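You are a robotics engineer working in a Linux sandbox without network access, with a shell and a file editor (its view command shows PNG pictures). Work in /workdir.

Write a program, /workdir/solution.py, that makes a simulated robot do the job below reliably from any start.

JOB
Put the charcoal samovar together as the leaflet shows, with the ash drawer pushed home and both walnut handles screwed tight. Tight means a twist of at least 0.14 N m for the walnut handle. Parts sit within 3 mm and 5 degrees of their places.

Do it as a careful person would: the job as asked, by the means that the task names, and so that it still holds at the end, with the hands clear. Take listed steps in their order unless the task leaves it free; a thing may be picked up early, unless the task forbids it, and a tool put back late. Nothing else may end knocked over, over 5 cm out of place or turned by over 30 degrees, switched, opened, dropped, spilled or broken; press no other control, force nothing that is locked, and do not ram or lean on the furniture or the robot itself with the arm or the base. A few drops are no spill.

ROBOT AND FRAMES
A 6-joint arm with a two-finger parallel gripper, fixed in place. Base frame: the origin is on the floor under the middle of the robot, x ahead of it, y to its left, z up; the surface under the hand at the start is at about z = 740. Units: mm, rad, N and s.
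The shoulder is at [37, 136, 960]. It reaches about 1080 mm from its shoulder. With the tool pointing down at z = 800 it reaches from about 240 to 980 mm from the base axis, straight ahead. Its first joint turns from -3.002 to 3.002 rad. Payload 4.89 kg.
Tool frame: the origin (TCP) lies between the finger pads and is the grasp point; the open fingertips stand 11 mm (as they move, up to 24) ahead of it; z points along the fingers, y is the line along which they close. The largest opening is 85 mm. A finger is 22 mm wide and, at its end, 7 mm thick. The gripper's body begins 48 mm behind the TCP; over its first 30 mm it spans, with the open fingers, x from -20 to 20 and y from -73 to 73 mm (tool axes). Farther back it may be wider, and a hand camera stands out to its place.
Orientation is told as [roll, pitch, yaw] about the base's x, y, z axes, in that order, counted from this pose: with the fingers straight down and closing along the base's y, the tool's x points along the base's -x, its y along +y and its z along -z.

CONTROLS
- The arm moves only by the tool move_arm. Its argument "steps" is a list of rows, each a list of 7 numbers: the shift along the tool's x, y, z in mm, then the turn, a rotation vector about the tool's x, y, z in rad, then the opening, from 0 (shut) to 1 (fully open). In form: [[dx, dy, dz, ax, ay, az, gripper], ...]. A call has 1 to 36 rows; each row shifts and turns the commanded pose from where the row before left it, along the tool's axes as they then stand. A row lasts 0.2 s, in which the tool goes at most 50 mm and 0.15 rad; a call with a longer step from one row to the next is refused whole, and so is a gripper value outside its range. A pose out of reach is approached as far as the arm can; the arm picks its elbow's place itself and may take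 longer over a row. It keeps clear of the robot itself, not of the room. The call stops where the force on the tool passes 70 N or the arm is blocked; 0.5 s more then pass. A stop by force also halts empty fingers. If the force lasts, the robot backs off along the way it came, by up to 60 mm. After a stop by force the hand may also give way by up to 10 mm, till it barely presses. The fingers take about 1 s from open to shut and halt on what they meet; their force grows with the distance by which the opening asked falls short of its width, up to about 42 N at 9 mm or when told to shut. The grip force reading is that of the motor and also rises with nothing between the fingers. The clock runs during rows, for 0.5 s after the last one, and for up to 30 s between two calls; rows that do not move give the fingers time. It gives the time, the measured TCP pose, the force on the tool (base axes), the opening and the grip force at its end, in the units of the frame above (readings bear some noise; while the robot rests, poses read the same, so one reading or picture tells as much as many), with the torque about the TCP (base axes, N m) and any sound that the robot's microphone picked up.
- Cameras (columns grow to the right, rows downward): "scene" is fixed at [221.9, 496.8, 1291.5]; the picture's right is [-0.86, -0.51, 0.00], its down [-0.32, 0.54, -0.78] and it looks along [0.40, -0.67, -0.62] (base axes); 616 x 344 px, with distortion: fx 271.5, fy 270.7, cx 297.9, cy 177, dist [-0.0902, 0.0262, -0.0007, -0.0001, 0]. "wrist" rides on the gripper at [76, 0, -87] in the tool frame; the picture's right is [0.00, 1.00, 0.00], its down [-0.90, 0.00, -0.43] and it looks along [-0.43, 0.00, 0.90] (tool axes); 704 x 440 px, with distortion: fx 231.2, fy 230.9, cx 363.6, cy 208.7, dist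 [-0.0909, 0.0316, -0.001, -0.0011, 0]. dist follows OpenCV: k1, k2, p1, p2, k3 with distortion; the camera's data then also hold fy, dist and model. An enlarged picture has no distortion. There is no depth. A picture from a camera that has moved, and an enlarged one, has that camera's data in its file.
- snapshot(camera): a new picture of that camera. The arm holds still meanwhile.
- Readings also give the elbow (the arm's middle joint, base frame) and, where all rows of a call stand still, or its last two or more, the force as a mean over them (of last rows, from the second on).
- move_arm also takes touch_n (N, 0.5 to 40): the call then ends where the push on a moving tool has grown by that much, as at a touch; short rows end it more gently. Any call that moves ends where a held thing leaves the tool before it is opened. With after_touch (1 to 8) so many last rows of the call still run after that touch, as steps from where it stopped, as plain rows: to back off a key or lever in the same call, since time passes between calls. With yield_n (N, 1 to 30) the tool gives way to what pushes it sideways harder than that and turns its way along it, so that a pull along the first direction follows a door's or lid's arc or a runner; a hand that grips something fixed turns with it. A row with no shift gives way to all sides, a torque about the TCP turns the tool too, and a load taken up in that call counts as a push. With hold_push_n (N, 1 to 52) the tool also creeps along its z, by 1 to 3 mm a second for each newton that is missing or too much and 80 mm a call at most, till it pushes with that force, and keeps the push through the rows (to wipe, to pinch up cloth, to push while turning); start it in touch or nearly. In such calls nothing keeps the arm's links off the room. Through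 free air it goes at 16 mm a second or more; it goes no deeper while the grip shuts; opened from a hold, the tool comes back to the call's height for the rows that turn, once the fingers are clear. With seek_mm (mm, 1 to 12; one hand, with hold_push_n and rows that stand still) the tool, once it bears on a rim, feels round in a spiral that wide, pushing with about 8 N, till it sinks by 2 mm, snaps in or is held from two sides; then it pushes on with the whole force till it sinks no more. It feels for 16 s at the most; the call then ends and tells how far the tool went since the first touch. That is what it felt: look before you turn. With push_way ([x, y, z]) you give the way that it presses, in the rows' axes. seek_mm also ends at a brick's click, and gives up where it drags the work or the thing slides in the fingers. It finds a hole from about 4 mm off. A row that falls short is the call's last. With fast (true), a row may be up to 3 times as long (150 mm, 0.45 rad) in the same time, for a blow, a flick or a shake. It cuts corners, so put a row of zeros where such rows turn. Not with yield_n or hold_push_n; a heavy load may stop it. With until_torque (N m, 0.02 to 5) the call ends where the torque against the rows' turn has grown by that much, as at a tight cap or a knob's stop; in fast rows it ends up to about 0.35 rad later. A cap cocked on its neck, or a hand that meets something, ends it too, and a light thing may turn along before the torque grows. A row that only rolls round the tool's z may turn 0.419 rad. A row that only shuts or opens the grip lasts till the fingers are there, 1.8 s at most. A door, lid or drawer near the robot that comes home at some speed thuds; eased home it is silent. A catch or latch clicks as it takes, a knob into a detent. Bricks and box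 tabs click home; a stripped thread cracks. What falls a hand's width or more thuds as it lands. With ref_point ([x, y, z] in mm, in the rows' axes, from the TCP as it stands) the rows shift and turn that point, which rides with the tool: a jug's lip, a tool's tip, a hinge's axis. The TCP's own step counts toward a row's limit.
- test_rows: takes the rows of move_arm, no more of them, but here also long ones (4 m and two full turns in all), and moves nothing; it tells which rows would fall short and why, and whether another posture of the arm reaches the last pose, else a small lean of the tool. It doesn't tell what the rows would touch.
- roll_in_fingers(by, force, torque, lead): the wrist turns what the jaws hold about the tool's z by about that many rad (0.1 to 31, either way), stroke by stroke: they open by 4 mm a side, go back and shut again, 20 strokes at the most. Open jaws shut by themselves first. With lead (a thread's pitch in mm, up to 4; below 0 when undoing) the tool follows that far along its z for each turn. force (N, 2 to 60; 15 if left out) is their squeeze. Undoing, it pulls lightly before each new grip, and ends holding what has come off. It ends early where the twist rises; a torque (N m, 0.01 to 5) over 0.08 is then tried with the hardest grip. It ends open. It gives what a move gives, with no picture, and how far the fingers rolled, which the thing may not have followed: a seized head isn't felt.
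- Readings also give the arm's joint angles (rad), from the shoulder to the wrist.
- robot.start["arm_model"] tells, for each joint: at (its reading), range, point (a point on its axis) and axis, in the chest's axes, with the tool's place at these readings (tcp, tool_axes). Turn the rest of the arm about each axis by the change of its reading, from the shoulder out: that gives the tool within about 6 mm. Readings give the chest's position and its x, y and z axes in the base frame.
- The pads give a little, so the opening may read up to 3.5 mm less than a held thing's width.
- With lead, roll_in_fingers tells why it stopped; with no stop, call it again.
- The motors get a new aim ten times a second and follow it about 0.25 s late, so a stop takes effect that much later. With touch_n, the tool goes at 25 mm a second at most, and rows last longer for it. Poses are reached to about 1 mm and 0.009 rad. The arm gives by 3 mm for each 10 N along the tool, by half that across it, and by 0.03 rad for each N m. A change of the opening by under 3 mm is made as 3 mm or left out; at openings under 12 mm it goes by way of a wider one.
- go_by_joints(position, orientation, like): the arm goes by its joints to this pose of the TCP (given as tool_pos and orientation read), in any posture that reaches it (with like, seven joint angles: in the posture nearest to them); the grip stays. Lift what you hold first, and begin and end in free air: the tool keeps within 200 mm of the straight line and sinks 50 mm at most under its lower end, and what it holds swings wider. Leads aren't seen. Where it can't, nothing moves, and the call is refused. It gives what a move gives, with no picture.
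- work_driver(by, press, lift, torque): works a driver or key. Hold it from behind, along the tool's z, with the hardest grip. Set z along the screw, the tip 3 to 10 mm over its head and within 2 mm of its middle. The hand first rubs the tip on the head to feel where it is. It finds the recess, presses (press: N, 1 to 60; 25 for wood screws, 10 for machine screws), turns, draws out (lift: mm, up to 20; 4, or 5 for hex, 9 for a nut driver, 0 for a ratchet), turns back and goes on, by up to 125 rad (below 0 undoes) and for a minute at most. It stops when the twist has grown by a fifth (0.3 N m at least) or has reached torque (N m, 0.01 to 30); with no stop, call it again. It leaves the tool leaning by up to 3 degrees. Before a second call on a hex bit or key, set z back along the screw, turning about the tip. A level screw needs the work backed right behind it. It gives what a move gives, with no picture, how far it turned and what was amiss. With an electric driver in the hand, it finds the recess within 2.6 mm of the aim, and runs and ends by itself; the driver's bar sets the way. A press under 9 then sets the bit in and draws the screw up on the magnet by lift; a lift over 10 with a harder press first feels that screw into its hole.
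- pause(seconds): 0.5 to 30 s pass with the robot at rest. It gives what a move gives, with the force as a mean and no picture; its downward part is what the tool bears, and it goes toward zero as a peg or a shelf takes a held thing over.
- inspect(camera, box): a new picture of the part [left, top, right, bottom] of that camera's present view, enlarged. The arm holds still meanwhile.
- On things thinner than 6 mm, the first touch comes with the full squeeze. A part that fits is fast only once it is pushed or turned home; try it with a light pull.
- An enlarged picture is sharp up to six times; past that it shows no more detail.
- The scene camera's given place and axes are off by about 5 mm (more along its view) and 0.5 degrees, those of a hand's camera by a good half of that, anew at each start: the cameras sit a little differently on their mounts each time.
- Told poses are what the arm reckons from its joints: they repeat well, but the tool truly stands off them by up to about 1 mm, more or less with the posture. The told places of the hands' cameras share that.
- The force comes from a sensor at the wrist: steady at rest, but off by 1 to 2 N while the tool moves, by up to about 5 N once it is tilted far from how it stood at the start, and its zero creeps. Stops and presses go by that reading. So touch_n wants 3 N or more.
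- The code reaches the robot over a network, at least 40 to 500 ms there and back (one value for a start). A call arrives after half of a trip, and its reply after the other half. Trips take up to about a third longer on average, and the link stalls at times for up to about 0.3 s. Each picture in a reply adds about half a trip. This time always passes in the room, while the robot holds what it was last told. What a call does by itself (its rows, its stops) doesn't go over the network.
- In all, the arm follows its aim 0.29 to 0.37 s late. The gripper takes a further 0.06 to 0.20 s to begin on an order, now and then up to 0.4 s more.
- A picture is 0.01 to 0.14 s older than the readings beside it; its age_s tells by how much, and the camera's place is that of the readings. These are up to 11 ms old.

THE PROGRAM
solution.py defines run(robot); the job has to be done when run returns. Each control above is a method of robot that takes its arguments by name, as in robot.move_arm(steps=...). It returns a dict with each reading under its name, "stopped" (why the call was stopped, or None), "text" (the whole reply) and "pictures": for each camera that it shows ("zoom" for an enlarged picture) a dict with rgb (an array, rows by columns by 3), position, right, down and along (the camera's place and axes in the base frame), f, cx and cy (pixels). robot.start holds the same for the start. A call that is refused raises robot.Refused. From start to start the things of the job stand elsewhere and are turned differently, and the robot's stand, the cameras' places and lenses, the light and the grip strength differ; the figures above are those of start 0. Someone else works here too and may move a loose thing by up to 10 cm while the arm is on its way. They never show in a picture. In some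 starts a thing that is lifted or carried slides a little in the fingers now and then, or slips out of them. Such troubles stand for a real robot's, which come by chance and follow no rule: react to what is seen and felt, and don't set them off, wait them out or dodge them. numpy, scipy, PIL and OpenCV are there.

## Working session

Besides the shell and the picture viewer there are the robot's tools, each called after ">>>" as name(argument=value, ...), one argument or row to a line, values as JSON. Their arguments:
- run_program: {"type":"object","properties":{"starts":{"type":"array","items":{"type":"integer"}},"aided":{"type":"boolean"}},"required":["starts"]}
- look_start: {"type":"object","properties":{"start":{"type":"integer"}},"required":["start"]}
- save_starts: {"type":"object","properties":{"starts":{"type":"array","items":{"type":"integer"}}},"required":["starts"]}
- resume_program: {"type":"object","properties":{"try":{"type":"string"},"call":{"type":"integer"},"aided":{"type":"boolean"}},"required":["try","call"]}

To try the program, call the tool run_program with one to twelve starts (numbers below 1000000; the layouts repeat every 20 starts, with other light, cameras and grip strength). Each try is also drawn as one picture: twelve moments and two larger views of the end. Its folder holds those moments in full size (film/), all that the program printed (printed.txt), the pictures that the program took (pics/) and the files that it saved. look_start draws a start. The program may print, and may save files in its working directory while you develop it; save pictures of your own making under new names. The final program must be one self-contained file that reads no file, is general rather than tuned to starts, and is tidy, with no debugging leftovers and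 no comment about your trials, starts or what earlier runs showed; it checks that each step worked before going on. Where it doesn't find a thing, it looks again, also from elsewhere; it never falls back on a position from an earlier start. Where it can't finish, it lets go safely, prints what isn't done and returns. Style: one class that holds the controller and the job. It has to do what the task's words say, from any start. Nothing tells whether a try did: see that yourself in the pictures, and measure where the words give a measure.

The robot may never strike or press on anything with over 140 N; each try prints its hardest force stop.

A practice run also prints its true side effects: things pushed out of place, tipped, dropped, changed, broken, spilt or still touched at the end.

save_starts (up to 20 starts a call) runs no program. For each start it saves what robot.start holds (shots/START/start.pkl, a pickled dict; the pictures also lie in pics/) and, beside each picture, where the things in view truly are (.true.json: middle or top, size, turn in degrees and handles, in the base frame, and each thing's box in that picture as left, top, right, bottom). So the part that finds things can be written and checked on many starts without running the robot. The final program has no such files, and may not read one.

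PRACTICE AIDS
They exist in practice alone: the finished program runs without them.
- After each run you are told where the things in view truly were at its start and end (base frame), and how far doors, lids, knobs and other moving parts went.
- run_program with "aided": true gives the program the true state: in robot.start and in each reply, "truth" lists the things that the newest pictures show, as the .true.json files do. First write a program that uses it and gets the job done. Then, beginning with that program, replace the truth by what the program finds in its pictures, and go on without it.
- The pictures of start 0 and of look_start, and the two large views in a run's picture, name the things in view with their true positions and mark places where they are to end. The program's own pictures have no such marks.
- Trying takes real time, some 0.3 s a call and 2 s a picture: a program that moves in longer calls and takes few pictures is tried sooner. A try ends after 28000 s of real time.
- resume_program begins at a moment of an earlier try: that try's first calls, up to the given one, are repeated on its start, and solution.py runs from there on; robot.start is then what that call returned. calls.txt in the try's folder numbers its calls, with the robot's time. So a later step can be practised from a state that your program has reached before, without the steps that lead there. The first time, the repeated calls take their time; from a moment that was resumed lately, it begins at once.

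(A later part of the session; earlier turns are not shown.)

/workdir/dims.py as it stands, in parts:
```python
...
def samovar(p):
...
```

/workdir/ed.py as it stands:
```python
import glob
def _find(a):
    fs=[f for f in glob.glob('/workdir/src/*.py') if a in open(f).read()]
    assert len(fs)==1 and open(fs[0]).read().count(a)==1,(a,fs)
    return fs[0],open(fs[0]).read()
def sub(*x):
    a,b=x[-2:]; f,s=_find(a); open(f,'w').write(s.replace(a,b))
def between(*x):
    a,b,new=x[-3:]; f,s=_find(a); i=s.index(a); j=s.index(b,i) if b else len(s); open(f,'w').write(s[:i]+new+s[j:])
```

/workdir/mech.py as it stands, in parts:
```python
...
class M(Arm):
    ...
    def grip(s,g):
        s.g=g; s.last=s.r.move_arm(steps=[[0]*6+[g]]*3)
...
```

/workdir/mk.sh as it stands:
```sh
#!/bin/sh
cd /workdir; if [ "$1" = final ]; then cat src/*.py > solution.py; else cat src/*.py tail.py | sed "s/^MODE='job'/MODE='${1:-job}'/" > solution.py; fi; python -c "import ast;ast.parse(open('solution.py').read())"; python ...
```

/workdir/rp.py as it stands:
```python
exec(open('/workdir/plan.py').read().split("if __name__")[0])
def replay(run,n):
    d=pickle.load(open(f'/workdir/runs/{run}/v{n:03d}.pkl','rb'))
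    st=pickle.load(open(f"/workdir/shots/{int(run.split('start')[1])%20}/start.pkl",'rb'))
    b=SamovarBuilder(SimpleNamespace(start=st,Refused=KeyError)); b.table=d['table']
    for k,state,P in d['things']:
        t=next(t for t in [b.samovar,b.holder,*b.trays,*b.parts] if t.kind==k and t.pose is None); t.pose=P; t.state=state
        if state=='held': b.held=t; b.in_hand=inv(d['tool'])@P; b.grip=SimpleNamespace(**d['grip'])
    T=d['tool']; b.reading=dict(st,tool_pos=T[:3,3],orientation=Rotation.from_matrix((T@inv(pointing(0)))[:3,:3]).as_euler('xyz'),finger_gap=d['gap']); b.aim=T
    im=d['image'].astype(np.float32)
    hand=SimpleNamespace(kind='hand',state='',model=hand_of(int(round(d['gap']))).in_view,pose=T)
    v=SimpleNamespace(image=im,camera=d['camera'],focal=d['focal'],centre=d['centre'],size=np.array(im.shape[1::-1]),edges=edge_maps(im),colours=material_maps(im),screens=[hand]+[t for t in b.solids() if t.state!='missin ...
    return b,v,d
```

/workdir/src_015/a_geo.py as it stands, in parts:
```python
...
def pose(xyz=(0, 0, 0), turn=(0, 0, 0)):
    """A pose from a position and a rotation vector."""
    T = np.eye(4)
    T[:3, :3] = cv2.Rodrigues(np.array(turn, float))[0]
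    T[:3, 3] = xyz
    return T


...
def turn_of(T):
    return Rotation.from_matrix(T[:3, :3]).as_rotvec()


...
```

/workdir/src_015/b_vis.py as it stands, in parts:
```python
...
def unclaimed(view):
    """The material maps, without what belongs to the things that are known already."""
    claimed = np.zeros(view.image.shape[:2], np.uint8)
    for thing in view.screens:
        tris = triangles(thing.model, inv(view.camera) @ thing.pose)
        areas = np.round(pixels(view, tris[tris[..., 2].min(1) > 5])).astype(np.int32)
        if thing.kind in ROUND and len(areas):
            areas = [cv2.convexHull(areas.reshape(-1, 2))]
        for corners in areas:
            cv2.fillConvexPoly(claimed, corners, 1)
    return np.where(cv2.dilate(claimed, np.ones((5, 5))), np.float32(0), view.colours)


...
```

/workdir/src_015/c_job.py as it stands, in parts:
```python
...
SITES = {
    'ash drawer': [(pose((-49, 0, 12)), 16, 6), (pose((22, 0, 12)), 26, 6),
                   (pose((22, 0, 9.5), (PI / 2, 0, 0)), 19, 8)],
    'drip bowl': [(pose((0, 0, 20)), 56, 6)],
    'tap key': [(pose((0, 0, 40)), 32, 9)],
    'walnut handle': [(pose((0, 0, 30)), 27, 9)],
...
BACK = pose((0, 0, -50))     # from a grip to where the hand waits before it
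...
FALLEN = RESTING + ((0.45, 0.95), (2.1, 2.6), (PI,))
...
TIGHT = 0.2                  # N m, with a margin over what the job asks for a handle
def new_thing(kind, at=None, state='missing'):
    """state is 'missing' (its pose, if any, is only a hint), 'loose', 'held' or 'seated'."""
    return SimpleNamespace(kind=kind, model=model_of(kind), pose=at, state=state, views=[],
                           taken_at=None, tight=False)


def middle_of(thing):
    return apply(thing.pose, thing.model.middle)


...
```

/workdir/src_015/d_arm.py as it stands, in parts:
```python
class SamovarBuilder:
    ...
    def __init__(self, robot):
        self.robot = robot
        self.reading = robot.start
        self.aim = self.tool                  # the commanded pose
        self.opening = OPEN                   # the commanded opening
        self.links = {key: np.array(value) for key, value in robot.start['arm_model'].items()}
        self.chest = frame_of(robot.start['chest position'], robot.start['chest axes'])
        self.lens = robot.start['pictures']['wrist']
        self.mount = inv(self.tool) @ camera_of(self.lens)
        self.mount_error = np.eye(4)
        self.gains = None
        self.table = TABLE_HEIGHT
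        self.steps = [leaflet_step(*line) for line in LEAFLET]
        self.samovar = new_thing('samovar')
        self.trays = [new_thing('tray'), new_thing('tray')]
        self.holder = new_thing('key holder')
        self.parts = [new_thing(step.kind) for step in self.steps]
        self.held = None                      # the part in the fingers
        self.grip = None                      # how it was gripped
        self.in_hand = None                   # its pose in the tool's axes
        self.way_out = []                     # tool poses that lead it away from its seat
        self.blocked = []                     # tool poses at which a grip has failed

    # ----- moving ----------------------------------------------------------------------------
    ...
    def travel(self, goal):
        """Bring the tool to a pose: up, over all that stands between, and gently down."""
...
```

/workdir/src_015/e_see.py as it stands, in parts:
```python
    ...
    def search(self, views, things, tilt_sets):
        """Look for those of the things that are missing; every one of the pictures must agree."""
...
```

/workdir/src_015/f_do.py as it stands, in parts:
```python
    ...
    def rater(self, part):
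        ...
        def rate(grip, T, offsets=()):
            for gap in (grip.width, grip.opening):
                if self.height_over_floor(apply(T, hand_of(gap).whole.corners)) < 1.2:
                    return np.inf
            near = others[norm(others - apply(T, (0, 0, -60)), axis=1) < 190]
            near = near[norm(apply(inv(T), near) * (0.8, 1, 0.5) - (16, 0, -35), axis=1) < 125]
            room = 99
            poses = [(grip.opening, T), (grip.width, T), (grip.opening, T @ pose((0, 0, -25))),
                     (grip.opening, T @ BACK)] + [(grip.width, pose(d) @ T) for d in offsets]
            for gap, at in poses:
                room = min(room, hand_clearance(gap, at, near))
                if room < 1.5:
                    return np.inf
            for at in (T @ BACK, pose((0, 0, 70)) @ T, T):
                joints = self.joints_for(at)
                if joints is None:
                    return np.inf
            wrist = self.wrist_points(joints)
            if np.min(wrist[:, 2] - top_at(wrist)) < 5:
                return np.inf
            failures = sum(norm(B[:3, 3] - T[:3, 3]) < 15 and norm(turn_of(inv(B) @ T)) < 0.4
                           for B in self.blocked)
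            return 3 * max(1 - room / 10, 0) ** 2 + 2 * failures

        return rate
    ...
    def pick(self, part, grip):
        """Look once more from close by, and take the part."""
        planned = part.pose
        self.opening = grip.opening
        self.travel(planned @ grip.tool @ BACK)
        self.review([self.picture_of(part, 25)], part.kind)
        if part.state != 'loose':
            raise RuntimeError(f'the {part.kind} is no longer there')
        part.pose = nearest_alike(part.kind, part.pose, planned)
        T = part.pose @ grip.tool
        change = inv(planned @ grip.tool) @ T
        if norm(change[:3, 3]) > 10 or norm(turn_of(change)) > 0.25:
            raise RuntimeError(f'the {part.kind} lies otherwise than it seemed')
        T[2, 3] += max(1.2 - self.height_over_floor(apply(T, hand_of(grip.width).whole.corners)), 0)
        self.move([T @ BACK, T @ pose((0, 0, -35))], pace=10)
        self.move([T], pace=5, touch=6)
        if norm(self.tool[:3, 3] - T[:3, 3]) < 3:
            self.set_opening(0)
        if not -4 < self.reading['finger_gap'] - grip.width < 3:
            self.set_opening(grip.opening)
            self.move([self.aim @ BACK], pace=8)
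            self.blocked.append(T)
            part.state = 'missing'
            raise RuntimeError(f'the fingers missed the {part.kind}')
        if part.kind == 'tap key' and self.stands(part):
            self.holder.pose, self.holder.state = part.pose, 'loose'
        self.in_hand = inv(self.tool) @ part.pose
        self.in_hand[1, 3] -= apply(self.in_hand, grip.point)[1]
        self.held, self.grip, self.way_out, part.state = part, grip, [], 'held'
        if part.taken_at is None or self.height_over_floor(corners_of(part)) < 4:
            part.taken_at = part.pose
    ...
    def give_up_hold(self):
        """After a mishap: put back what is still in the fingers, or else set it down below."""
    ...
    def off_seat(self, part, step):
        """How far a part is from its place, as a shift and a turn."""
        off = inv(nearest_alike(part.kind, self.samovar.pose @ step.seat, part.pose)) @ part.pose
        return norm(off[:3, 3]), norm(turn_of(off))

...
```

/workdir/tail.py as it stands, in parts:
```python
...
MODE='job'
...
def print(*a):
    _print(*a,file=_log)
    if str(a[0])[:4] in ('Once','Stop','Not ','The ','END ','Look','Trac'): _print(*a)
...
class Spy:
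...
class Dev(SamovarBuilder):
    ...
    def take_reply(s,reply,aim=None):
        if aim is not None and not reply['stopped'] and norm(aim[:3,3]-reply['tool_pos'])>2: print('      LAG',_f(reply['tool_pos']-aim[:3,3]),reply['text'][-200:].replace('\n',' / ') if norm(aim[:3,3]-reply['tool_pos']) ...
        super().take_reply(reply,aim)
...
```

```bash
cd /workdir; python - <<'E'
from ed import *
sub("""            room = 99
            poses = [(grip.opening, T), (grip.width, T), (grip.opening, T @ pose((0, 0, -25))),
                     (grip.opening, T @ BACK)] + [(grip.width, pose(d) @ T) for d in offsets]
""","""            room = 99
            way = [pose(offset) @ T for offset in offsets]
            poses = [(grip.opening, T), (grip.width, T), (grip.opening, T @ pose((0, 0, -25))),
                     (grip.opening, T @ BACK)] + [(grip.width, at) for at in way]
""")
sub("""            for at in (T @ BACK, pose((0, 0, 70)) @ T, T):""","""            for at in (T @ BACK, pose((0, 0, 70)) @ T, *way, T):""")
sub("""            failures = sum(norm(B[:3, 3] - T[:3, 3]) < 15 and norm(turn_of(inv(B) @ T)) < 0.4
                           for B in self.blocked)
            return 3 * max(1 - room / 10, 0) ** 2 + 2 * failures
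""","""            tries = sum(norm(B[:3, 3] - T[:3, 3]) < 15 and norm(turn_of(inv(B) @ T)) < 0.4
                        for B in self.tried)
            return 3 * max(1 - room / 10, 0) ** 2 + 0.6 * tries ** 2
""")
sub("""        self.blocked = []                     # tool poses at which a grip has failed
""","""        self.tried = []                       # tool poses at which a grip has been tried
""")
sub("""            self.blocked.append(T)
""","")
sub("""        self.opening = grip.opening
        self.travel(planned""","""        self.opening = grip.opening
        self.tried.append(planned @ grip.tool)
        self.travel(planned""")
sub('''    """The material maps, without what belongs to the things that are known already."""''','''    """The material maps, toned down where they may stem from things that are known already."""''')
sub("""    return np.where(cv2.dilate(claimed, np.ones((5, 5))), np.float32(0), view.colours)""","""    return np.where(cv2.dilate(claimed, np.ones((5, 5))), view.colours / 4, view.colours)""")
E
cat >> tail.py <<'E'
if MODE.startswith('drop'):
    _rng=np.random.default_rng(int(time.time()*1000)%100000)
    _travel,_call=Dev.travel,Spy.__getattr__
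    def _t(s,goal):
        p=s.held
        if p is not None and not getattr(p,'dropped',False) and _rng.random()<0.8: s.robot.__dict__['drop']=(s.grip.width+14)/85
        if p is not None: p.dropped=True
        _travel(s,goal)
    def _c(s,name):
        f=_call(s,name); o=s.__dict__.get('drop')
        if name!='move_arm' or not o: return f
        def call(steps):
            s.drop=None; k=int(_rng.integers(3,max(len(steps)-3,5))); print('Once DROP at row',k,'of',len(steps))
            r=f(steps=steps[:k]+[x[:6]+[min(o,1)] for x in steps[k:k+2]]); return dict(r,stopped='the held thing left the tool')
        return call
    Dev.travel=_t; Spy.__getattr__=_c
    def _screw(s):
        part,s.held=s.held,None; s.take_reply(s.robot.roll_in_fingers(by=4,force=15,torque=TIGHT,lead=1.0)); part.tight=True; s.held,s.grip.opening=part,s.reading['finger_gap']
        for st in s.steps:
            if st.kind==part.kind and s.off_seat(part,st)[0]<12: st.seat=st.seat@pose((0,0,5.3))
    Dev.screw_tight=_screw
    _do=Dev.do_step
    def _d(s,step):
        try: _do(s,step)
        except LookupError as e:
            print('Stopped step:',e); s.give_up_hold()
            if step.kind in('fire pipe','pierced crown','teapot'): raise
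    Dev.do_step=_d
E
cat g1.py | head -30
```

```text
exec(open('/workdir/rp.py').read())
import time
def scene(run,ns):
    out=[];views=[]
    for n in ns:
        b,v,d=replay(run,n); views.append(v)
        for t in d['truth']:
            if t['name'] in KIND:
                k,P=true_pose(t)
                if k=='tray': P=pose((*t['centre'][:2],740),(0,0,np.radians(t['yaw']+90)))
                if not any(k==a.kind and norm(P[:3,3]-a.pose[:3,3])<8 for a in out): out.append(new_thing(k,P,'loose'))
    return b,views,out
def feats(view,t,maps):
    j=judge(view,t,maps)
    if j.shown<0.6: return None
    T=inv(view.camera)@t.pose
    m=np.zeros(view.image.shape[:2],np.uint8)
    for c in np.round(pixels(view,triangles(t.model,T))).astype(np.int32): cv2.fillConvexPoly(m,c,1)
    s=scale_at(view,middle_of(t)); k=lambda r: cv2.dilate(m,cv2.getStructuringElement(cv2.MORPH_ELLIPSE,(2*r+1,)*2))
    ring=(k(int(2+7*s))-k(3))>0
    lead=MATERIALS.index(SHAPES[t.kind][0][0])
    halo=maps[lead][ring].clip(0).mean() if ring.any() else 0
    floor=(maps[0][ring]<-0.0)  # unused
    return [round(float(x),2) for x in (j.edges,j.colours,halo,s)]
def go(run,ns,kinds,tilts,ghost):
    b,views,things=scene(run,ns); res=[]
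    for kind in kinds:
        known=[t for t in things if t.kind!='tray' and (ghost or t.kind!=kind)]
        for v in views: v.screens=v.screens[:1]+known
        colours=[unclaimed(v) for v in views]
```

```bash
cd /workdir; cat > g7.py <<'E'
exec(open('/workdir/rp.py').read())
import time
_conv=convince; log=[]
def convince(fits):
    log.append((round(float(np.mean([f.edges+0.3*f.colours for f in fits])),2),[[round(float(x),2) for x in vars(f).values()] for f in fits])); return _conv(fits)
for run,ns in [(a.split(':')[0],eval(a.split(':')[1])) for a in sys.argv[1:]]:
    b,v2,d=replay(run,ns[1]); _,v1,_=replay(run,ns[0]); v1.screens=v1.screens[:1]+v2.screens[1:]
    for kind in sorted(SITES):
        t0=time.time(); log.clear(); ph=new_thing(kind); s1,s2=list(v1.screens),list(v2.screens)
        b.search([v1,v2],[ph]+[p for p in b.parts if p.kind==kind and p.state!='missing'],FALLEN); v1.screens,v2.screens=s1,s2
        print(run,ns,kind,ph.state,ph.pose is not None and (middle_of(ph)-b.samovar.pose[:3,3]).round(0),max(log+[(0,)]),round(time.time()-t0),flush=True)
E
(python g7.py 015_start1:15,16 015_start0:42,43 > o1.txt &  python g7.py 015_start8:3,4 015_start3:4,5 > o2.txt; wait); cat o1.txt o2.txt
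```

```text
015_start1 (15, 16) ash drawer missing False (0,) 10
015_start1 (15, 16) drip bowl missing False (0.51, [[0.77, 0.28, 0.25], [0.94, 0.59, 0.25]]) 5
015_start1 (15, 16) fire pipe missing False (0,) 0
015_start1 (15, 16) pierced crown missing False (0.4, [[0.58, 0.27, 0.25], [0.9, 0.41, 0.17]]) 5
015_start1 (15, 16) tank lid missing False (0.18, [[0.63, 0.15, -0.24], [0.88, 0.25, 0.13]]) 4
015_start1 (15, 16) tap key missing False (0.32, [[0.76, 0.2, 0.2], [0.81, 0.32, 0.2]]) 12
015_start1 (15, 16) teapot missing False (0,) 0
015_start1 (15, 16) teapot lid missing False (0,) 2
015_start1 (15, 16) walnut handle missing False (0,) 2
015_start0 (42, 43) ash drawer missing False (0.54, [[1.0, 0.4, 0.27], [1.0, 0.58, 0.04]]) 22
015_start0 (42, 43) drip bowl missing False (0.74, [[0.82, 0.39, 0.93], [0.68, 0.52, 0.97]]) 3
015_start0 (42, 43) fire pipe missing False (0.54, [[1.0, 0.29, 0.07], [1.0, 0.71, 0.2]]) 15
015_start0 (42, 43) pierced crown missing False (0.73, [[0.72, 0.38, 0.97], [0.59, 0.49, 0.99]]) 3
015_start0 (42, 43) tank lid loose [-160.  341.   25.] (1.09, [[1.0, 0.86, 0.77], [1.0, 0.86, 0.81]]) 4
015_start0 (42, 43) tap key missing False (0.73, [[0.94, 0.45, 0.97], [0.87, 0.41, 0.99]]) 16
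015_start0 (42, 43) teapot missing False (0,) 16
015_start0 (42, 43) teapot lid missing False (0,) 8
015_start0 (42, 43) walnut handle missing False (0.5, [[1.0, 0.26, 0.17], [1.0, 0.57, 0.38]]) 5
015_start8 (3, 4) ash drawer missing False (0,) 10
015_start8 (3, 4) drip bowl missing False (0,) 3
015_start8 (3, 4) fire pipe missing False (0,) 6
015_start8 (3, 4) pierced crown missing False (0,) 3
015_start8 (3, 4) tank lid missing False (0,) 3
015_start8 (3, 4) tap key missing False (0,) 8
015_start8 (3, 4) teapot missing False (0,) 0
015_start8 (3, 4) teapot lid missing False (0.4, [[0.55, 0.31, -0.64], [1.0, 0.68, -0.0]]) 2
015_start8 (3, 4) walnut handle missing False (0,) 2
015_start3 (4, 5) ash drawer missing False (0,) 3
015_start3 (4, 5) drip bowl missing False (0,) 2
015_start3 (4, 5) fire pipe missing False (0,) 2
015_start3 (4, 5) pierced crown missing False (0,) 2
015_start3 (4, 5) tank lid missing False (0,) 3
015_start3 (4, 5) tap key missing False (0,) 5
015_start3 (4, 5) teapot missing False (0,) 9
015_start3 (4, 5) teapot lid missing False (0,) 3
015_start3 (4, 5) walnut handle missing False (0,) 1
```

```bash
cd /workdir; ./mk.sh drop; grep -n "^MODE" solution.py
```

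```text
1616:MODE='drop'
```

>>> run_program(
  starts=[1,6,10,15],
  aided=true,
)

```text
start 1: the program ran to its end; ended at 889 s after 288 calls; force stops 0; side effects: none; picture: runs/016_start1/film.png
truly, at the start (base frame, mm): ash drawer middle [370.0, -259.0, 756.0], turned -90.0 degrees; drip bowl middle [360.0, 399.0, 758.0], turned -90.0 degrees; fire pipe middle [530.0, -335.0, 811.0], turned -90.0 degrees; tank lid middle [489.0, 362.0, 765.0], turned -90.0 degrees; pierced crown middle [528.0, -185.0, 761.0], turned -90.0 degrees; enamel teapot middle [372.0, 262.0, 778.0], turned -90.0 degrees; enamel teapot lid middle [504.0, 229.0, 759.0], turned -90.0 degrees; tap key middle [450.0, -345.0, 772.0], turned -90.0 degrees; walnut handle middle [450.0, -180.0, 766.0], turned 90.0 degrees; walnut handle middle [419.0, -250.0, 757.0], turned -168.0 degrees; slate samovar tray middle [444.0, 314.0, 747.0], turned -90.0 degrees; charcoal samovar middle [601.0, 30.0, 815.0], turned -90.0 degrees
truly, at the end (base frame, mm): ash drawer middle [614.0, 0.0, 764.0], turned -135.0 degrees; drip bowl middle [516.0, 30.0, 766.0], turned -97.0 degrees; fire pipe middle [644.0, 31.0, 869.0], turned -58.0 degrees; tank lid middle [644.0, 30.0, 905.0], turned -90.0 degrees; pierced crown middle [812.0, -46.0, 757.0], turned 36.0 degrees; enamel teapot middle [372.0, 262.0, 778.0], turned -90.0 degrees; enamel teapot lid middle [504.0, 229.0, 759.0], turned -90.0 degrees; tap key middle [547.0, 30.0, 843.0], turned -91.0 degrees; walnut handle middle [643.0, 138.0, 885.0], turned -77.0 degrees; walnut handle middle [643.0, -78.0, 885.0], turned 19.0 degrees; slate fittings tray middle [450.0, -260.0, 752.0], turned -90.0 degrees
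Once DROP at row 3 of 22
Once more: the ash drawer slipped.
Once DROP at row 25 of 31
Once more: the drip bowl slipped.
Once DROP at row 7 of 21
Once more: the walnut handle slipped.
Once DROP at row 9 of 23
Once more: the walnut handle slipped.
Once DROP at row 9 of 30
Once more: the fire pipe slipped.
Once DROP at row 18 of 23
Once more: the pierced crown slipped.
Stopped step: the pierced crown is nowhere to be seen
Stopped: the pierced crown is nowhere to be seen.
Not done: pierced crown, teapot, teapot lid.
END clock 889.2 cpu 231.443693605

start 6: the program ran to its end; ended at 1029 s after 360 calls; force stops 0; side effects: none; picture: runs/016_start6/film.png
truly, at the start (base frame, mm): ash drawer middle [407.0, -353.0, 756.0], turned -92.0 degrees; drip bowl middle [411.0, 299.0, 758.0], turned -89.0 degrees; fire pipe middle [565.0, -433.0, 811.0], turned -92.0 degrees; tank lid middle [541.0, 265.0, 765.0], turned -89.0 degrees; pierced crown middle [567.0, -283.0, 761.0], turned -92.0 degrees; enamel teapot middle [427.0, 162.0, 778.0], turned -89.0 degrees; enamel teapot lid middle [560.0, 132.0, 759.0], turned -89.0 degrees; tap key middle [484.0, -441.0, 772.0], turned -92.0 degrees; walnut handle middle [489.0, -276.0, 766.0], turned 88.0 degrees; walnut handle middle [490.0, -380.0, 757.0], turned 98.0 degrees; charcoal samovar middle [651.0, -70.0, 815.0], turned -90.0 degrees
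truly, at the end (base frame, mm): ash drawer middle [664.0, -100.0, 764.0], turned -135.0 degrees; drip bowl middle [566.0, -70.0, 766.0], turned -179.0 degrees; tank lid middle [693.0, -71.0, 905.0], turned -89.0 degrees; pierced crown middle [694.0, -71.0, 943.0], turned -92.0 degrees; enamel teapot middle [694.0, -71.0, 987.0], turned -90.0 degrees; enamel teapot lid middle [694.0, -70.0, 1030.0], turned -53.0 degrees; tap key middle [503.0, -448.0, 757.0], turned -80.0 degrees; walnut handle middle [694.0, -177.0, 886.0], turned 110.0 degrees; walnut handle middle [693.0, 39.0, 885.0], turned 53.0 degrees; charcoal samovar middle [651.0, -70.0, 815.0], turned -90.0 degrees; slate fittings tray middle [487.0, -356.0, 752.0], turned -92.0 degrees
Once more: the ash drawer is no longer there.
Once DROP at row 6 of 14
Once more: the ash drawer slipped.
Once DROP at row 19 of 30
Once more: the drip bowl slipped.
Once more: the drip bowl slipped.
Once DROP at row 6 of 30
Once more: the tap key slipped.
Once more: there is no room to grip the tap key.
Once more: there is no room to grip the tap key.
Once more: there is no room to grip the tap key.
Once more: there is no room to grip the tap key.
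Once more: there is no room to grip the tap key.
Once more: there is no room to grip the tap key.
Once more: there is no room to grip the tap key.
Once more: there is no room to grip the tap key.
Once more: there is no room to grip the tap key.
Stopped step: the tap key could not be fitted
Once DROP at row 13 of 21
Once more: the walnut handle slipped.
Once DROP at row 20 of 36
Once more: the walnut handle slipped.
Once DROP at row 5 of 30
Once more: the fire pipe slipped.
Once DROP at row 12 of 29
Once more: the tank lid slipped.
Once DROP at row 13 of 27
Once more: the teapot slipped.
Once DROP at row 8 of 26
Once more: the teapot lid slipped.
Not done: tap key.
END clock 1028.9 cpu 238.201926428

start 10: the program ran to its end; ended at 1396 s after 470 calls; force stops 0; side effects: none; picture: runs/016_start10/film.png
truly, at the start (base frame, mm): ash drawer middle [570.0, -359.0, 756.0], turned -90.0 degrees; drip bowl middle [545.0, 319.0, 758.0], turned -91.0 degrees; fire pipe middle [730.0, -435.0, 811.0], turned -90.0 degrees; tank lid middle [673.0, 279.0, 765.0], turned -91.0 degrees; pierced crown middle [728.0, -285.0, 761.0], turned -90.0 degrees; enamel teapot middle [555.0, 182.0, 778.0], turned -91.0 degrees; enamel teapot lid middle [686.0, 146.0, 759.0], turned -91.0 degrees; tap key middle [650.0, -445.0, 772.0], turned -90.0 degrees; walnut handle middle [650.0, -280.0, 766.0], turned 90.0 degrees; walnut handle middle [692.0, -381.0, 757.0], turned 110.0 degrees
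truly, at the end (base frame, mm): ash drawer middle [813.0, -100.0, 764.0], turned -135.0 degrees; drip bowl middle [716.0, -69.0, 766.0], turned -126.0 degrees; tank lid middle [843.0, -70.0, 905.0], turned -63.0 degrees; pierced crown middle [844.0, -69.0, 943.0], turned 74.0 degrees; enamel teapot middle [845.0, -70.0, 987.0], turned -90.0 degrees; enamel teapot lid middle [844.0, -70.0, 1030.0], turned -95.0 degrees; tap key middle [619.0, -455.0, 752.0], turned -28.0 degrees; walnut handle middle [843.0, -178.0, 885.0], turned -174.0 degrees; walnut handle middle [843.0, 38.0, 885.0], turned -115.0 degrees; charcoal samovar middle [800.0, -70.0, 815.0], turned -90.0 degrees; slate fittings tray middle [650.0, -360.0, 752.0], turned -90.0 degrees
Once more: the ash drawer is no longer there.
Once DROP at row 20 of 25
Once more: the ash drawer slipped.
Once DROP at row 14 of 32
Once more: the drip bowl slipped.
Once DROP at row 4 of 30
Once more: the tap key slipped.
Once more: there is no room to grip the tap key.
Once more: there is no room to grip the tap key.
Once more: there is no room to grip the tap key.
Once more: there is no room to grip the tap key.
Once more: there is no room to grip the tap key.
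Once more: there is no room to grip the tap key.
Once more: there is no room to grip the tap key.
Once more: there is no room to grip the tap key.
Once more: there is no room to grip the tap key.
Stopped step: the tap key could not be fitted
Once DROP at row 8 of 21
Once more: the walnut handle slipped.
Once DROP at row 4 of 29
Once more: the walnut handle slipped.
Once DROP at row 18 of 30
Once more: the tank lid slipped.
Once DROP at row 13 of 23
Once more: the pierced crown slipped.
Once DROP at row 3 of 29
Once more: the teapot slipped.
Once DROP at row 13 of 26
Once more: the teapot lid slipped.
Not done: tap key.
END clock 1395.3 cpu 295.445181344

start 15: the program ran to its end; ended at 965 s after 329 calls; force stops 0; side effects: none; picture: runs/016_start15/film.png
truly, at the start (base frame, mm): ash drawer middle [370.0, -459.0, 756.0], turned -90.0 degrees; drip bowl middle [369.0, 185.0, 758.0], turned -80.0 degrees; fire pipe middle [530.0, -535.0, 811.0], turned -90.0 degrees; tank lid middle [503.0, 172.0, 765.0], turned -80.0 degrees; pierced crown middle [529.0, -403.0, 761.0], turned 165.0 degrees; enamel teapot middle [407.0, 53.0, 778.0], turned -80.0 degrees; enamel teapot lid middle [542.0, 44.0, 759.0], turned -80.0 degrees; tap key middle [450.0, -545.0, 772.0], turned -90.0 degrees; walnut handle middle [450.0, -380.0, 766.0], turned 90.0 degrees; walnut handle middle [430.0, -429.0, 757.0], turned -142.0 degrees; charcoal samovar middle [601.0, -170.0, 815.0], turned -90.0 degrees; slate samovar tray middle [468.0, 117.0, 747.0], turned -80.0 degrees; slate fittings tray middle [450.0, -460.0, 752.0], turned -90.0 degrees
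truly, at the end (base frame, mm): ash drawer middle [613.0, -194.0, 764.0], turned -136.0 degrees; drip bowl middle [518.0, -164.0, 766.0], turned -62.0 degrees; tank lid middle [645.0, -164.0, 905.0], turned -92.0 degrees; pierced crown middle [645.0, -164.0, 943.0], turned 163.0 degrees; enamel teapot middle [645.0, -165.0, 987.0], turned -91.0 degrees; enamel teapot lid middle [646.0, -165.0, 1030.0], turned -47.0 degrees; tap key middle [493.0, -443.0, 752.0], turned -20.0 degrees; walnut handle middle [644.0, -273.0, 885.0], turned 99.0 degrees; walnut handle middle [646.0, -57.0, 885.0], turned -15.0 degrees; charcoal samovar middle [602.0, -164.0, 815.0], turned -91.0 degrees; slate fittings tray middle [450.0, -460.0, 752.0], turned -90.0 degrees
Once DROP at row 7 of 31
Once more: the drip bowl slipped.
Once DROP at row 8 of 30
Once more: the tap key slipped.
Once more: there is no room to grip the tap key.
Once more: there is no room to grip the tap key.
Once more: there is no room to grip the tap key.
Once more: there is no room to grip the tap key.
Once more: there is no room to grip the tap key.
Once more: there is no room to grip the tap key.
Once more: there is no room to grip the tap key.
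Once more: there is no room to grip the tap key.
Once more: there is no room to grip the tap key.
Stopped step: the tap key could not be fitted
Once DROP at row 16 of 21
Once more: the walnut handle slipped.
Once DROP at row 4 of 20
Once more: the walnut handle slipped.
Once DROP at row 3 of 30
Once more: the fire pipe slipped.
Once DROP at row 12 of 29
Once more: the tank lid slipped.
Once DROP at row 12 of 25
Once more: the teapot lid slipped.
Not done: tap key.
END clock 964.6 cpu 172.853655906
```

```bash
cd /workdir; for s in 6 10 15; do echo == $s; grep -A12 'tap key slipped' runs/016_start$s/log.txt | grep -v move_arm | cut -c1-420; done; grep -n -E 'samovar (True|False)|push_home|SEATED|stopped|seek' runs/016_start15/log.txt | cut -c1-200 | head -70
```

```text
== 6
Once more: the tap key slipped.
   #115 picture 34 f=385
      cpu 0.3 | amovar:l s0.47 e0.77 c0.94  | holder:l s1.00 e0.79 c0.57  | tray:l s0.88 e0.89 c0.61 d[0.8, -0.6, -5.5] t0/0 | drawer:s s0.59 e0.62 c0.67 d[2.3, -0.4, -0.2] t1/0 | p bowl:s s0.96 e0.72 c0.93 d[3.4, 0.2, -1.5] t0/0 | handle:l s1.00 e0.72 c0.73 d[0.5, -1.1, -0.9] t0/0 | handle:l s1.00 e0.70 c0.85 d[1.1, -0.5, -0.7] t89/90 | e pipe:l s1.00 e0.84 c0.46 d[0.5, -0.8, -0.4] t0/0 |  crown:l s1.00 e0.83 c0.61 
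   #117 picture 35 f=385
Once more: there is no room to grip the tap key.
      cpu 14.1 | holder:l s1.00 e0.75 c0.56  | tray:l s0.86 e0.89 c0.59 d[0.8, -0.6, -5.5] t0/0 | drawer:s s0.14 e0.47 c0.35 d[2.3, -0.4, -0.2] t1/0 | p bowl:s s0.23 e0.70 c0.85 d[3.4, 0.2, -1.5] t0/0 | ap key:l s1.00 e0.69 c0.76 d[0.7, -0.5, 0.1] t69/71 | handle:l s1.00 e0.67 c0.68 d[0.9, -1.5, -0.9] t0/0 | handle:l s1.00 e0.63 c0.89 d[1.3, -0.7, -0.7] t88/90 | e pipe:l s1.00 e0.83 c0.32 d[0.3, -0.9, -0.4] t0/0 |  c
   #120 picture 36 f=480
Once more: there is no room to grip the tap key.
      cpu 0.4 | holder:l s1.00 e0.78 c0.55  | tray:l s0.32 e0.94 c0.51 d[0.8, -0.6, -5.5] t0/0 | ap key:l s1.00 e0.68 c0.81 d[0.5, 0.0, -0.6] t70/71 | handle:l s0.64 e0.70 c0.80 d[0.9, -1.5, -0.9] t0/0 | handle:l s1.00 e0.68 c0.87 d[1.0, -0.6, -0.7] t88/90 | e pipe:l s0.47 e0.78 c0.51 d[0.3, -0.9, -0.4] t0/0 |  crown:l s1.00 e0.79 c0.70 d[0.3, -1.2, -0.9] t0/0
== 10
Once more: the tap key slipped.
   #156 picture 47 f=387
      cpu 0.3 | amovar:l s0.42 e0.77 c0.93  | holder:l s1.00 e0.63 c0.52  | tray:l s0.87 e0.85 c0.78 d[-0.5, 0.3, -4.7] t0/0 | drawer:s s0.60 e0.57 c0.89 d[-0.1, -0.6, 0.2] t0/0 | p bowl:s s0.47 e0.79 c0.97 d[1.4, -0.5, -0.6] t0/0 | handle:l s1.00 e0.58 c0.72 d[-0.4, -0.4, -0.2] t0/0 | handle:l s1.00 e0.55 c0.78 d[0.0, -0.8, 0.1] t87/90 | e pipe:l s1.00 e0.80 c0.38 d[0.0, -0.7, 0.3] t0/0 |  crown:l s1.00 e0.80 c0.77 
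   #158 picture 48 f=387
Once more: there is no room to grip the tap key.
      cpu 13.4 | holder:l s1.00 e0.67 c0.62  | tray:l s0.87 e0.84 c0.76 d[-0.5, 0.3, -4.7] t0/0 | ap key:l s1.00 e0.71 c0.90 d[-0.1, -0.7, 0.6] t96/101 | handle:l s1.00 e0.58 c0.64 d[-0.4, -0.4, -0.2] t0/0 | handle:l s1.00 e0.47 c0.79 d[-0.3, -0.5, 0.0] t88/90 | e pipe:l s1.00 e0.75 c0.27 d[-0.5, -0.7, 0.3] t0/0 |  crown:l s1.00 e0.79 c0.70 d[-0.8, -0.3, -0.2] t0/0
   #161 picture 49 f=483
Once more: there is no room to grip the tap key.
== 15
Once more: the tap key slipped.
   #90 picture 26 f=386
      cpu 0.4 | amovar:l s0.48 e0.77 c0.90 d[0.3, -0.8, 0.0] t0/0 | holder:l s1.00 e0.79 c0.51  | tray:l s0.88 e0.89 c0.58 d[-0.5, -0.0, -5.7] t0/0 | drawer:s s0.59 e0.64 c0.84 d[0.8, -1.0, -1.6] t1/0 | p bowl:s s0.96 e0.73 c0.98 d[0.4, -0.5, -2.1] t0/0 | handle:l s1.00 e0.69 c0.71 d[-0.8, -0.5, -1.2] t0/0 | handle:l s1.00 e0.65 c0.65 d[-1.0, -0.4, -0.6] t91/90 | e pipe:l s1.00 e0.82 c0.50 d[-0.6, -0.3, -0.7] t0/0 | 
   #92 picture 27 f=386
Once more: there is no room to grip the tap key.
      cpu 16.0 | amovar:l s0.10 e0.78 c0.70 d[0.3, -0.8, 0.0] t0/0 | holder:l s1.00 e0.71 c0.47  | tray:l s0.81 e0.85 c0.61 d[-0.5, -0.0, -5.7] t0/0 | drawer:s s0.29 e0.43 c0.59 d[0.8, -1.0, -1.6] t1/0 | p bowl:s s0.62 e0.66 c0.96 d[0.4, -0.5, -2.1] t0/0 | ap key:l s1.00 e0.66 c0.89 d[-1.2, -0.8, -0.6] t100/101 | handle:l s1.00 e0.64 c0.70 d[-0.7, -0.6, -1.2] t0/0 | handle:l s1.00 e0.64 c0.68 d[-0.9, -0.5, -0.7] t90/
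   #95 picture 28 f=482
Once more: there is no room to grip the tap key.
      cpu 0.5 | holder:l s1.00 e0.77 c0.45  | tray:l s0.48 e0.91 c0.62 d[-0.5, -0.0, -5.7] t0/0 | drawer:s s0.31 e0.57 c0.68 d[0.8, -1.0, -1.6] t1/0 | ap key:l s1.00 e0.65 c0.91 d[-1.1, -0.9, -0.8] t102/101 | handle:l s1.00 e0.75 c0.72 d[-0.8, -0.4, -1.2] t0/0 | handle:l s1.00 e0.65 c0.66 d[-0.6, -0.6, -0.7] t90/90 | e pipe:l s0.67 e0.81 c0.52 d[-0.7, -0.1, -0.7] t0/0 |  crown:l s1.00 e0.80 c0.73 d[-0.9, -0.3, -1.3] 
54:      samovar True [0.0, 0.0, 0.0] 0.0
59:      samovar True [0.0, 0.0, 0.0] 0.0
62:   #41 t151 move_arm n26 {'touch_n': 5} [552.9, -261.2, 781.0] [0.01, -0.483, 0.789] F[1.1, -1.3, 1.3] gap 16.1  stopped in row 15: the force on the tool changed by as much as was ask 
64:   #43 t154 move_arm n14 {'touch_n': 10} [554.5, -260.2, 781.2] [0.01, -0.483, 0.791] F[1.2, 1.0, 3.9] gap 16.1  stopped in row 4: the force on the tool changed by as much as was aske 
66:   #45 t158 move_arm n13 {'touch_n': 10} [573.5, -240.7, 781.4] [0.009, -0.475, 0.787] F[-1.5, -0.8, 2.2] gap 16.1  stopped in row 12: the force on the tool changed by as much as was ask 
67:   #46 t176 move_arm n4 {'hold_push_n': 10, 'seek_mm': 4, 'push_way': [-0.8893586579203033, -0.006448393684108383, 0.4571647359553134]} [573.0, -233.9, 785.7] [-0.003, -0.466, 0.782] F[-5.1, -3.5, 
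68:   #47 t177 move_arm n3 {'touch_n': 5} [573.1, -233.9, 785.6] [-0.003, -0.466, 0.78] F[-0.3, -1.0, 0.4] gap 16.1  stopped in row 3: the force on the tool changed by as much as was aske 
69:      push_home True off seat [-2.2, 3.1, 4.2]
73:      samovar True [1.6, 5.9, -0.1] 0.0023
74:SEATED True ash drawer off [-1.1, -0.6, -0.8] [-0.001 -0.015 -0.005]
109:      samovar True [0.0, 0.0, 0.0] -0.0
112:   #75 t274 move_arm n6 {'touch_n': 5} [510.4, -164.6, 788.6] [-0.004, -0.463, 0.009] F[-0.2, 0.5, 0.4] gap 55.2  stopped in row 5: the force on the tool changed by as much as was aske 
113:   #76 t276 move_arm n4 {'touch_n': 10} [510.6, -164.4, 785.2] [-0.005, -0.463, 0.009] F[1.1, -0.3, 1.4] gap 55.2  stopped in row 4: the force on the tool changed by as much as was aske 
114:      push_home True off seat [0.9, -0.2, -0.7]
118:      samovar True [0.9, -0.9, -0.3] -0.01
119:SEATED True drip bowl off [-0.3, -0.4, -0.3] [-0.002 -0.004  0.   ]
224:   #142 t458 move_arm n10 {'touch_n': 4} [499.3, -287.4, 773.7] [-0.002, -0.958, 0.005] F[0.4, 0.4, 2.1] gap 26.7  stopped in row 10: the force on the tool changed by as much as was ask 
245:      samovar True [-0.9, 0.5, -0.1] -0.0012
250:      samovar True [0.4, 0.3, -0.1] -0.0004
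253:   #161 t504 move_arm n7 {'touch_n': 5} [642.9, -273.6, 907.8] [0.005, -0.002, 0.777] F[0.1, -0.8, 1.5] gap 26.7  stopped in row 6: the force on the tool changed by as much as was aske 
254:      push_home True off seat [-0.1, 0.2, 6.4]
259:      samovar True [0.0, 0.0, 0.0] 0.0
260:SEATED True walnut handle off [-0.0, -0.4, 0.3] [-0.005 -0.004  0.   ]
281:   #179 t563 move_arm n10 {'touch_n': 4} [389.9, -430.2, 778.3] [-0.012, -0.958, 0.001] F[0.7, 0.9, 1.3] gap 26.4  stopped in row 10: the force on the tool changed by as much as was ask 
302:      samovar True [-0.2, -0.3, -0.1] 0.0027
305:   #196 t606 move_arm n7 {'touch_n': 5} [644.8, -57.7, 907.4] [0.005, 0.002, 0.778] F[0.6, -0.4, 1.4] gap 26.4  stopped in row 7: the force on the tool changed by as much as was aske 
306:      push_home True off seat [-0.0, -0.2, 6.4]
311:      samovar True [0.0, 0.0, 0.0] -0.0
312:SEATED True walnut handle off [0.0, -0.1, -0.1] [-0.002  0.004 -0.   ]
346:      samovar True [-0.3, -0.1, 0.4] -0.0016
349:   #224 t706 move_arm n16 {'touch_n': 5} [645.3, -164.8, 934.9] [0.007, 0.01, -0.014] F[0.4, 0.3, 1.5] gap 33.2  stopped in row 16: the force on the tool changed by as much as was ask 
350:   #225 t708 move_arm n3 {'touch_n': 10} [645.4, -164.8, 934.8] [0.007, 0.01, -0.014] F[0.1, 0.1, 1.6] gap 33.2  stopped in row 3: the force on the tool changed by as much as was aske 
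351:      push_home True off seat [0.6, 0.5, -0.4]
355:      samovar True [0.0, 0.0, 0.0] 0.0
356:SEATED True fire pipe off [-0.8, 0.4, -0.6] [0.005 0.01  0.   ]
391:      samovar True [0.0, 0.0, 0.0] 0.0
396:      samovar True [0.0, 0.0, 0.0] 0.0
399:   #255 t787 move_arm n24 {'touch_n': 5} [644.5, -164.4, 928.2] [0.005, 0.005, -0.005] F[0.2, 0.3, -0.5] gap 52.1  stopped in row 24: the force on the tool changed by as much as was ask 
400:   #256 t788 move_arm n3 {'touch_n': 10} [644.5, -164.5, 928.0] [0.002, 0.005, -0.005] F[0.7, 0.0, 1.0] gap 52.1  stopped in row 3: the force on the tool changed by as much as was aske 
401:      push_home True off seat [0.1, -0.1, 0.5]
405:      samovar True [0.0, 0.0, 0.0] 0.0
406:SEATED True tank lid off [0.2, 0.1, 0.2] [-0.002 -0.002  0.   ]
424:      samovar True [0.0, 0.0, 0.0] 0.0
427:   #273 t826 move_arm n10 {'touch_n': 5} [644.7, -164.4, 962.6] [-0.003, -0.004, -0.01] F[0.9, -0.3, 2.0] gap 59.2  stopped in row 10: the force on the tool changed by as much as was ask 
428:   #274 t828 move_arm n3 {'touch_n': 10} [644.6, -164.3, 962.6] [-0.003, -0.004, -0.01] F[0.4, -0.4, 2.3] gap 59.2  stopped in row 3: the force on the tool changed by as much as was aske 
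429:      push_home True off seat [0.0, 0.1, -0.2]
433:      samovar True [0.0, 0.0, 0.0] 0.0
434:SEATED True pierced crown off [0.7, -0.0, -0.2] [-0.007  0.004 -0.   ]
452:      samovar True [0.0, 0.0, 0.0] 0.0
455:   #291 t866 move_arm n12 {'touch_n': 5} [644.0, -164.5, 1028.4] [0.002, -0.002, -0.278] F[0.4, -0.1, 1.7] gap 50.5  stopped in row 12: the force on the tool changed by as much as was ask 
456:   #292 t867 move_arm n3 {'touch_n': 10} [644.0, -164.5, 1028.4] [0.002, -0.002, -0.278] F[0.4, 0.1, 1.6] gap 50.5  stopped in row 3: the force on the tool changed by as much as was aske 
457:      push_home True off seat [-0.1, -0.2, 0.1]
461:      samovar True [0.0, 0.0, 0.0] 0.0
462:SEATED True teapot off [0.8, -0.1, -0.2] [-0.002  0.003 -0.004]
501:      samovar True [0.0, 0.0, 0.0] 0.0
504:   #323 t953 move_arm n8 {'touch_n': 5} [646.6, -164.5, 1056.2] [0.002, -0.004, -0.007] F[0.1, -0.8, 2.0] gap 15.5  stopped in row 8: the force on the tool changed by as much as was aske 
505:   #324 t955 move_arm n3 {'touch_n': 10} [646.5, -164.5, 1056.2] [0.002, -0.004, -0.007] F[0.2, -0.6, 1.8] gap 15.5  stopped in row 3: the force on the tool changed by as much as was aske 
506:      push_home True off seat [1.1, 0.5, -0.2]
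510:      samovar True [0.0, 0.0, 0.0] 0.0
511:SEATED True teapot lid off [1.6, 0.4, -0.4] [-0.     0.007  0.   ]
```

```bash
cd /workdir; sed -n 36,76p runs/016_start15/log.txt | cut -c1-330; cat mont.py; python mont.py m.png 3 runs/016_start6/o036.jpg runs/016_start10/o049.jpg runs/016_start15/o028.jpg runs/016_start15/o013.jpg runs/016_start15/o014.jpg runs/016_start15/o015.jpg
```

```text
      cpu 16.8 | amovar:l s0.17 e0.75 c0.65 d[-1.2, -0.0, 0.4] t0/0 | tray:l s0.88 e0.92 c0.62 d[-0.5, -0.0, -5.7] t0/0 | drawer:l s1.00 e0.70 c0.67 d[-0.7, -0.2, -1.4] t0/0 | ap key:l s1.00 e0.56 c0.67 d[-0.9, 0.2, -1.6] t0/0 | handle:l s1.00 e0.75 c0.67 d[-0.9, -0.1, -1.2] t0/0 | handle:l s1.00 e0.65 c0.65 d[-1.8, -0.1, -1.0] 
   #25 t105 move_arm n12  [345.7, -458.8, 953.2] [0.002, -0.3, -0.007] F[0.7, -0.1, 1.0] gap 85.2   
   #26 t107 move_arm n5 {'touch_n': 8} [345.3, -460.4, 934.7] [0.002, -0.3, 0.002] F[0.6, -0.4, 0.8] gap 85.2   
   #27 picture 12 f=483
PICK ash drawer [369.4, -458.2, 742.8] tilt 0.00 cost 0.85 open 38 [ 1.56  0.47 -0.  ] -> [ 0.78  0.33 -0.33]
      cpu 2.6 | tray:l s0.71 e0.72 c0.66 d[-0.5, -0.0, -5.7] t0/0 | drawer:l s1.00 e0.73 c0.75 d[-0.6, 0.3, -1.4] t0/0 | ap key:l s1.00 e0.64 c0.75 d[-1.0, 0.2, -1.6] t0/0 | handle:l s1.00 e0.73 c0.80 d[-0.9, -0.4, -1.2] t0/0 | handle:l s1.00 e0.69 c0.65 d[-1.3, -0.5, -0.6] t90/90 |  crown:l s0.15 e0.38 c0.49 d[-1.3, -0.0, -1.2]
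   #28 t116 move_arm n20  [369.3, -538.5, 926.0] [0.005, -0.466, 1.564] F[-0.3, 0.9, 1.0] gap 38.4   
   #29 t121 move_arm n23 {'touch_n': 8} [369.4, -538.8, 816.8] [-0.004, -0.473, 1.567] F[0.4, 0.1, 1.1] gap 38.4   
   #30 picture 13 f=511
      cpu 0.2 | tray:l s0.40 e0.86 c0.66 d[17.5, 576.5, -5.7] t0/0 | tray:l s0.29 e0.87 c0.72 d[-0.5, -0.0, -5.7] t0/0 | drawer:l s1.00 e0.75 c0.75 d[-0.5, 0.7, -1.4] t0/0 | p bowl:l s0.44 e0.55 c0.48 d[-0.5, 0.1, -1.3] t0/0 | ap key:l s0.85 e0.69 c0.76 d[-0.7, -0.2, -1.5] t0/0 | handle:l s0.17 e0.67 c0.54 d[-1.3, -0.5, -0.6] t9
   #31 t124 move_arm n4  [369.5, -532.2, 804.5] [0.005, -0.468, 1.564] F[0.7, -0.1, 1.4] gap 38.4   
   #32 t126 move_arm n9 {'touch_n': 6} [369.6, -516.1, 773.4] [0.0, -0.471, 1.571] F[0.3, -0.2, 1.4] gap 38.4   
   #33 t128 move_arm n2  [369.6, -516.1, 773.5] [0.0, -0.471, 1.571] F[0.8, -0.3, 1.7] gap 16.1   
   #34 t134 move_arm n22  [495.9, -315.1, 939.5] [0.002, -0.478, 0.791] F[0.0, -0.4, 0.4] gap 16.1   
   #35 t141 move_arm n32 {'touch_n': 8} [495.4, -316.2, 786.1] [-0.009, -0.471, 0.782] F[-0.2, 0.3, 1.7] gap 16.1   
   #36 t144 move_arm n9 {'touch_n': 8} [523.2, -288.1, 784.9] [0.0, -0.469, 0.785] F[0.2, -0.4, 0.7] gap 16.1   
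   #37 picture 14 f=1027
      in hand shift [2.4, 0.8, -2.2] turn [ 0.006  0.007 -0.002]
      samovar True [0.0, 0.0, 0.0] 0.0
      cpu 0.1 | drawer:h s0.77 e0.65 c0.81 d[-2.7, -1.0, -0.3] t1/0
   #38 t146 move_arm n3 {'touch_n': 8} [526.7, -286.9, 780.9] [0.016, -0.48, 0.778] F[-0.2, 0.8, 1.1] gap 16.1   
   #39 picture 15 f=1027
      in hand shift [1.0, -0.1, -1.1] turn [ 0.008  0.005 -0.002]
      samovar True [0.0, 0.0, 0.0] 0.0
      cpu 0.1 | drawer:h s0.77 e0.66 c0.79 d[-3.2, -2.5, -0.1] t0/1
   #40 t147 move_arm n2 {'touch_n': 8} [527.6, -286.3, 781.1] [0.014, -0.48, 0.787] F[0.0, 0.3, 1.3] gap 16.1   
   #41 t151 move_arm n26 {'touch_n': 5} [552.9, -261.2, 781.0] [0.01, -0.483, 0.789] F[1.1, -1.3, 1.3] gap 16.1  stopped in row 15: the force on the tool changed by as much as was ask 
   #42 t152 move_arm n2  [552.7, -261.3, 780.7] [0.01, -0.487, 0.789] F[0.7, 0.0, 3.1] gap 16.1   
   #43 t154 move_arm n14 {'touch_n': 10} [554.5, -260.2, 781.2] [0.01, -0.483, 0.791] F[1.2, 1.0, 3.9] gap 16.1  stopped in row 4: the force on the tool changed by as much as was aske 
   #44 t155 move_arm n2  [554.4, -260.4, 781.2] [0.012, -0.483, 0.791] F[1.3, 1.2, 4.1] gap 16.1   
   #45 t158 move_arm n13 {'touch_n': 10} [573.5, -240.7, 781.4] [0.009, -0.475, 0.787] F[-1.5, -0.8, 2.2] gap 16.1  stopped in row 12: the force on the tool changed by as much as was ask 
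   #46 t176 move_arm n4 {'hold_push_n': 10, 'seek_mm': 4, 'push_way': [-0.8893586579203033, -0.006448393684108383, 0.4571647359553134]} [573.0, -233.9, 785.7] [-0.003, -0.466, 0.782] F[-5.1, -3.5, -1.0] gap 16.1   
   #47 t177 move_arm n3 {'touch_n': 5} [573.1, -233.9, 785.6] [-0.003, -0.466, 0.78] F[-0.3, -1.0, 0.4] gap 16.1  stopped in row 3: the force on the tool changed by as much as was aske 
      push_home True off seat [-2.2, 3.1, 4.2]
   #48 t179 move_arm n2  [573.1, -233.9, 785.6] [-0.003, -0.466, 0.78] F[0.2, -0.3, 0.5] gap 37.5   
   #49 t182 move_arm n9  [557.2, -249.4, 829.9] [-0.003, -0.466, 0.78] F[-0.3, 0.3, 0.6] gap 37.5   
   #50 picture 16 f=387
      samovar True [1.6, 5.9, -0.1] 0.0023
SEATED True ash drawer off [-1.1, -0.6, -0.8] [-0.001 -0.015 -0.005]
      cpu 0.3 | amovar:l s0.61 e0.69 c0.93 d[-0.7, -0.2, 0.3] t0/0 | tray:l s0.52 e0.89 c0.17 d[-0.5, -0.5, -0.7] t0/0 | drawer:s s0.64 e0.71 c0.83 d[0.2, -0.4, -1.2] t1/0 | nk lid:l s0.32 e0.73 c0.68 d[-1.1, -0.2, -1.2] t0/0 | ot lid:l s1.00 e0.72 c0.73 d[-0.0, -0.4, -1.2] t0/0
   #51 t188 move_arm n25  [344.4, 184.4, 937.5] [0.002, -0.3, 0.0] F[0.5, -0.4, 0.3] gap 85.2   
import sys
from PIL import Image
# mont.py out cols [r] files
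out=sys.argv[1]; cols=int(sys.argv[2]); fs=sys.argv[3:]
rot=False; sc=1
while fs[0] in('r',) or fs[0].startswith('x='):
    if fs[0]=='r': rot=True
    else: sc=float(fs[0][2:])
    fs=fs[1:]
ims=[Image.open(f).convert('RGB') for f in fs]
if rot: ims=[i.rotate(180) for i in ims]
if sc!=1: ims=[i.resize((int(i.width*sc),int(i.height*sc)),Image.LANCZOS) for i in ims]
w=max(i.width for i in ims);h=max(i.height for i in ims)
rows=(len(ims)+cols-1)//cols
M=Image.new('RGB',(w*cols,h*rows))
for k,i in enumerate(ims): M.paste(i,((k%cols)*w,(k//cols)*h))
M.save(out)
```

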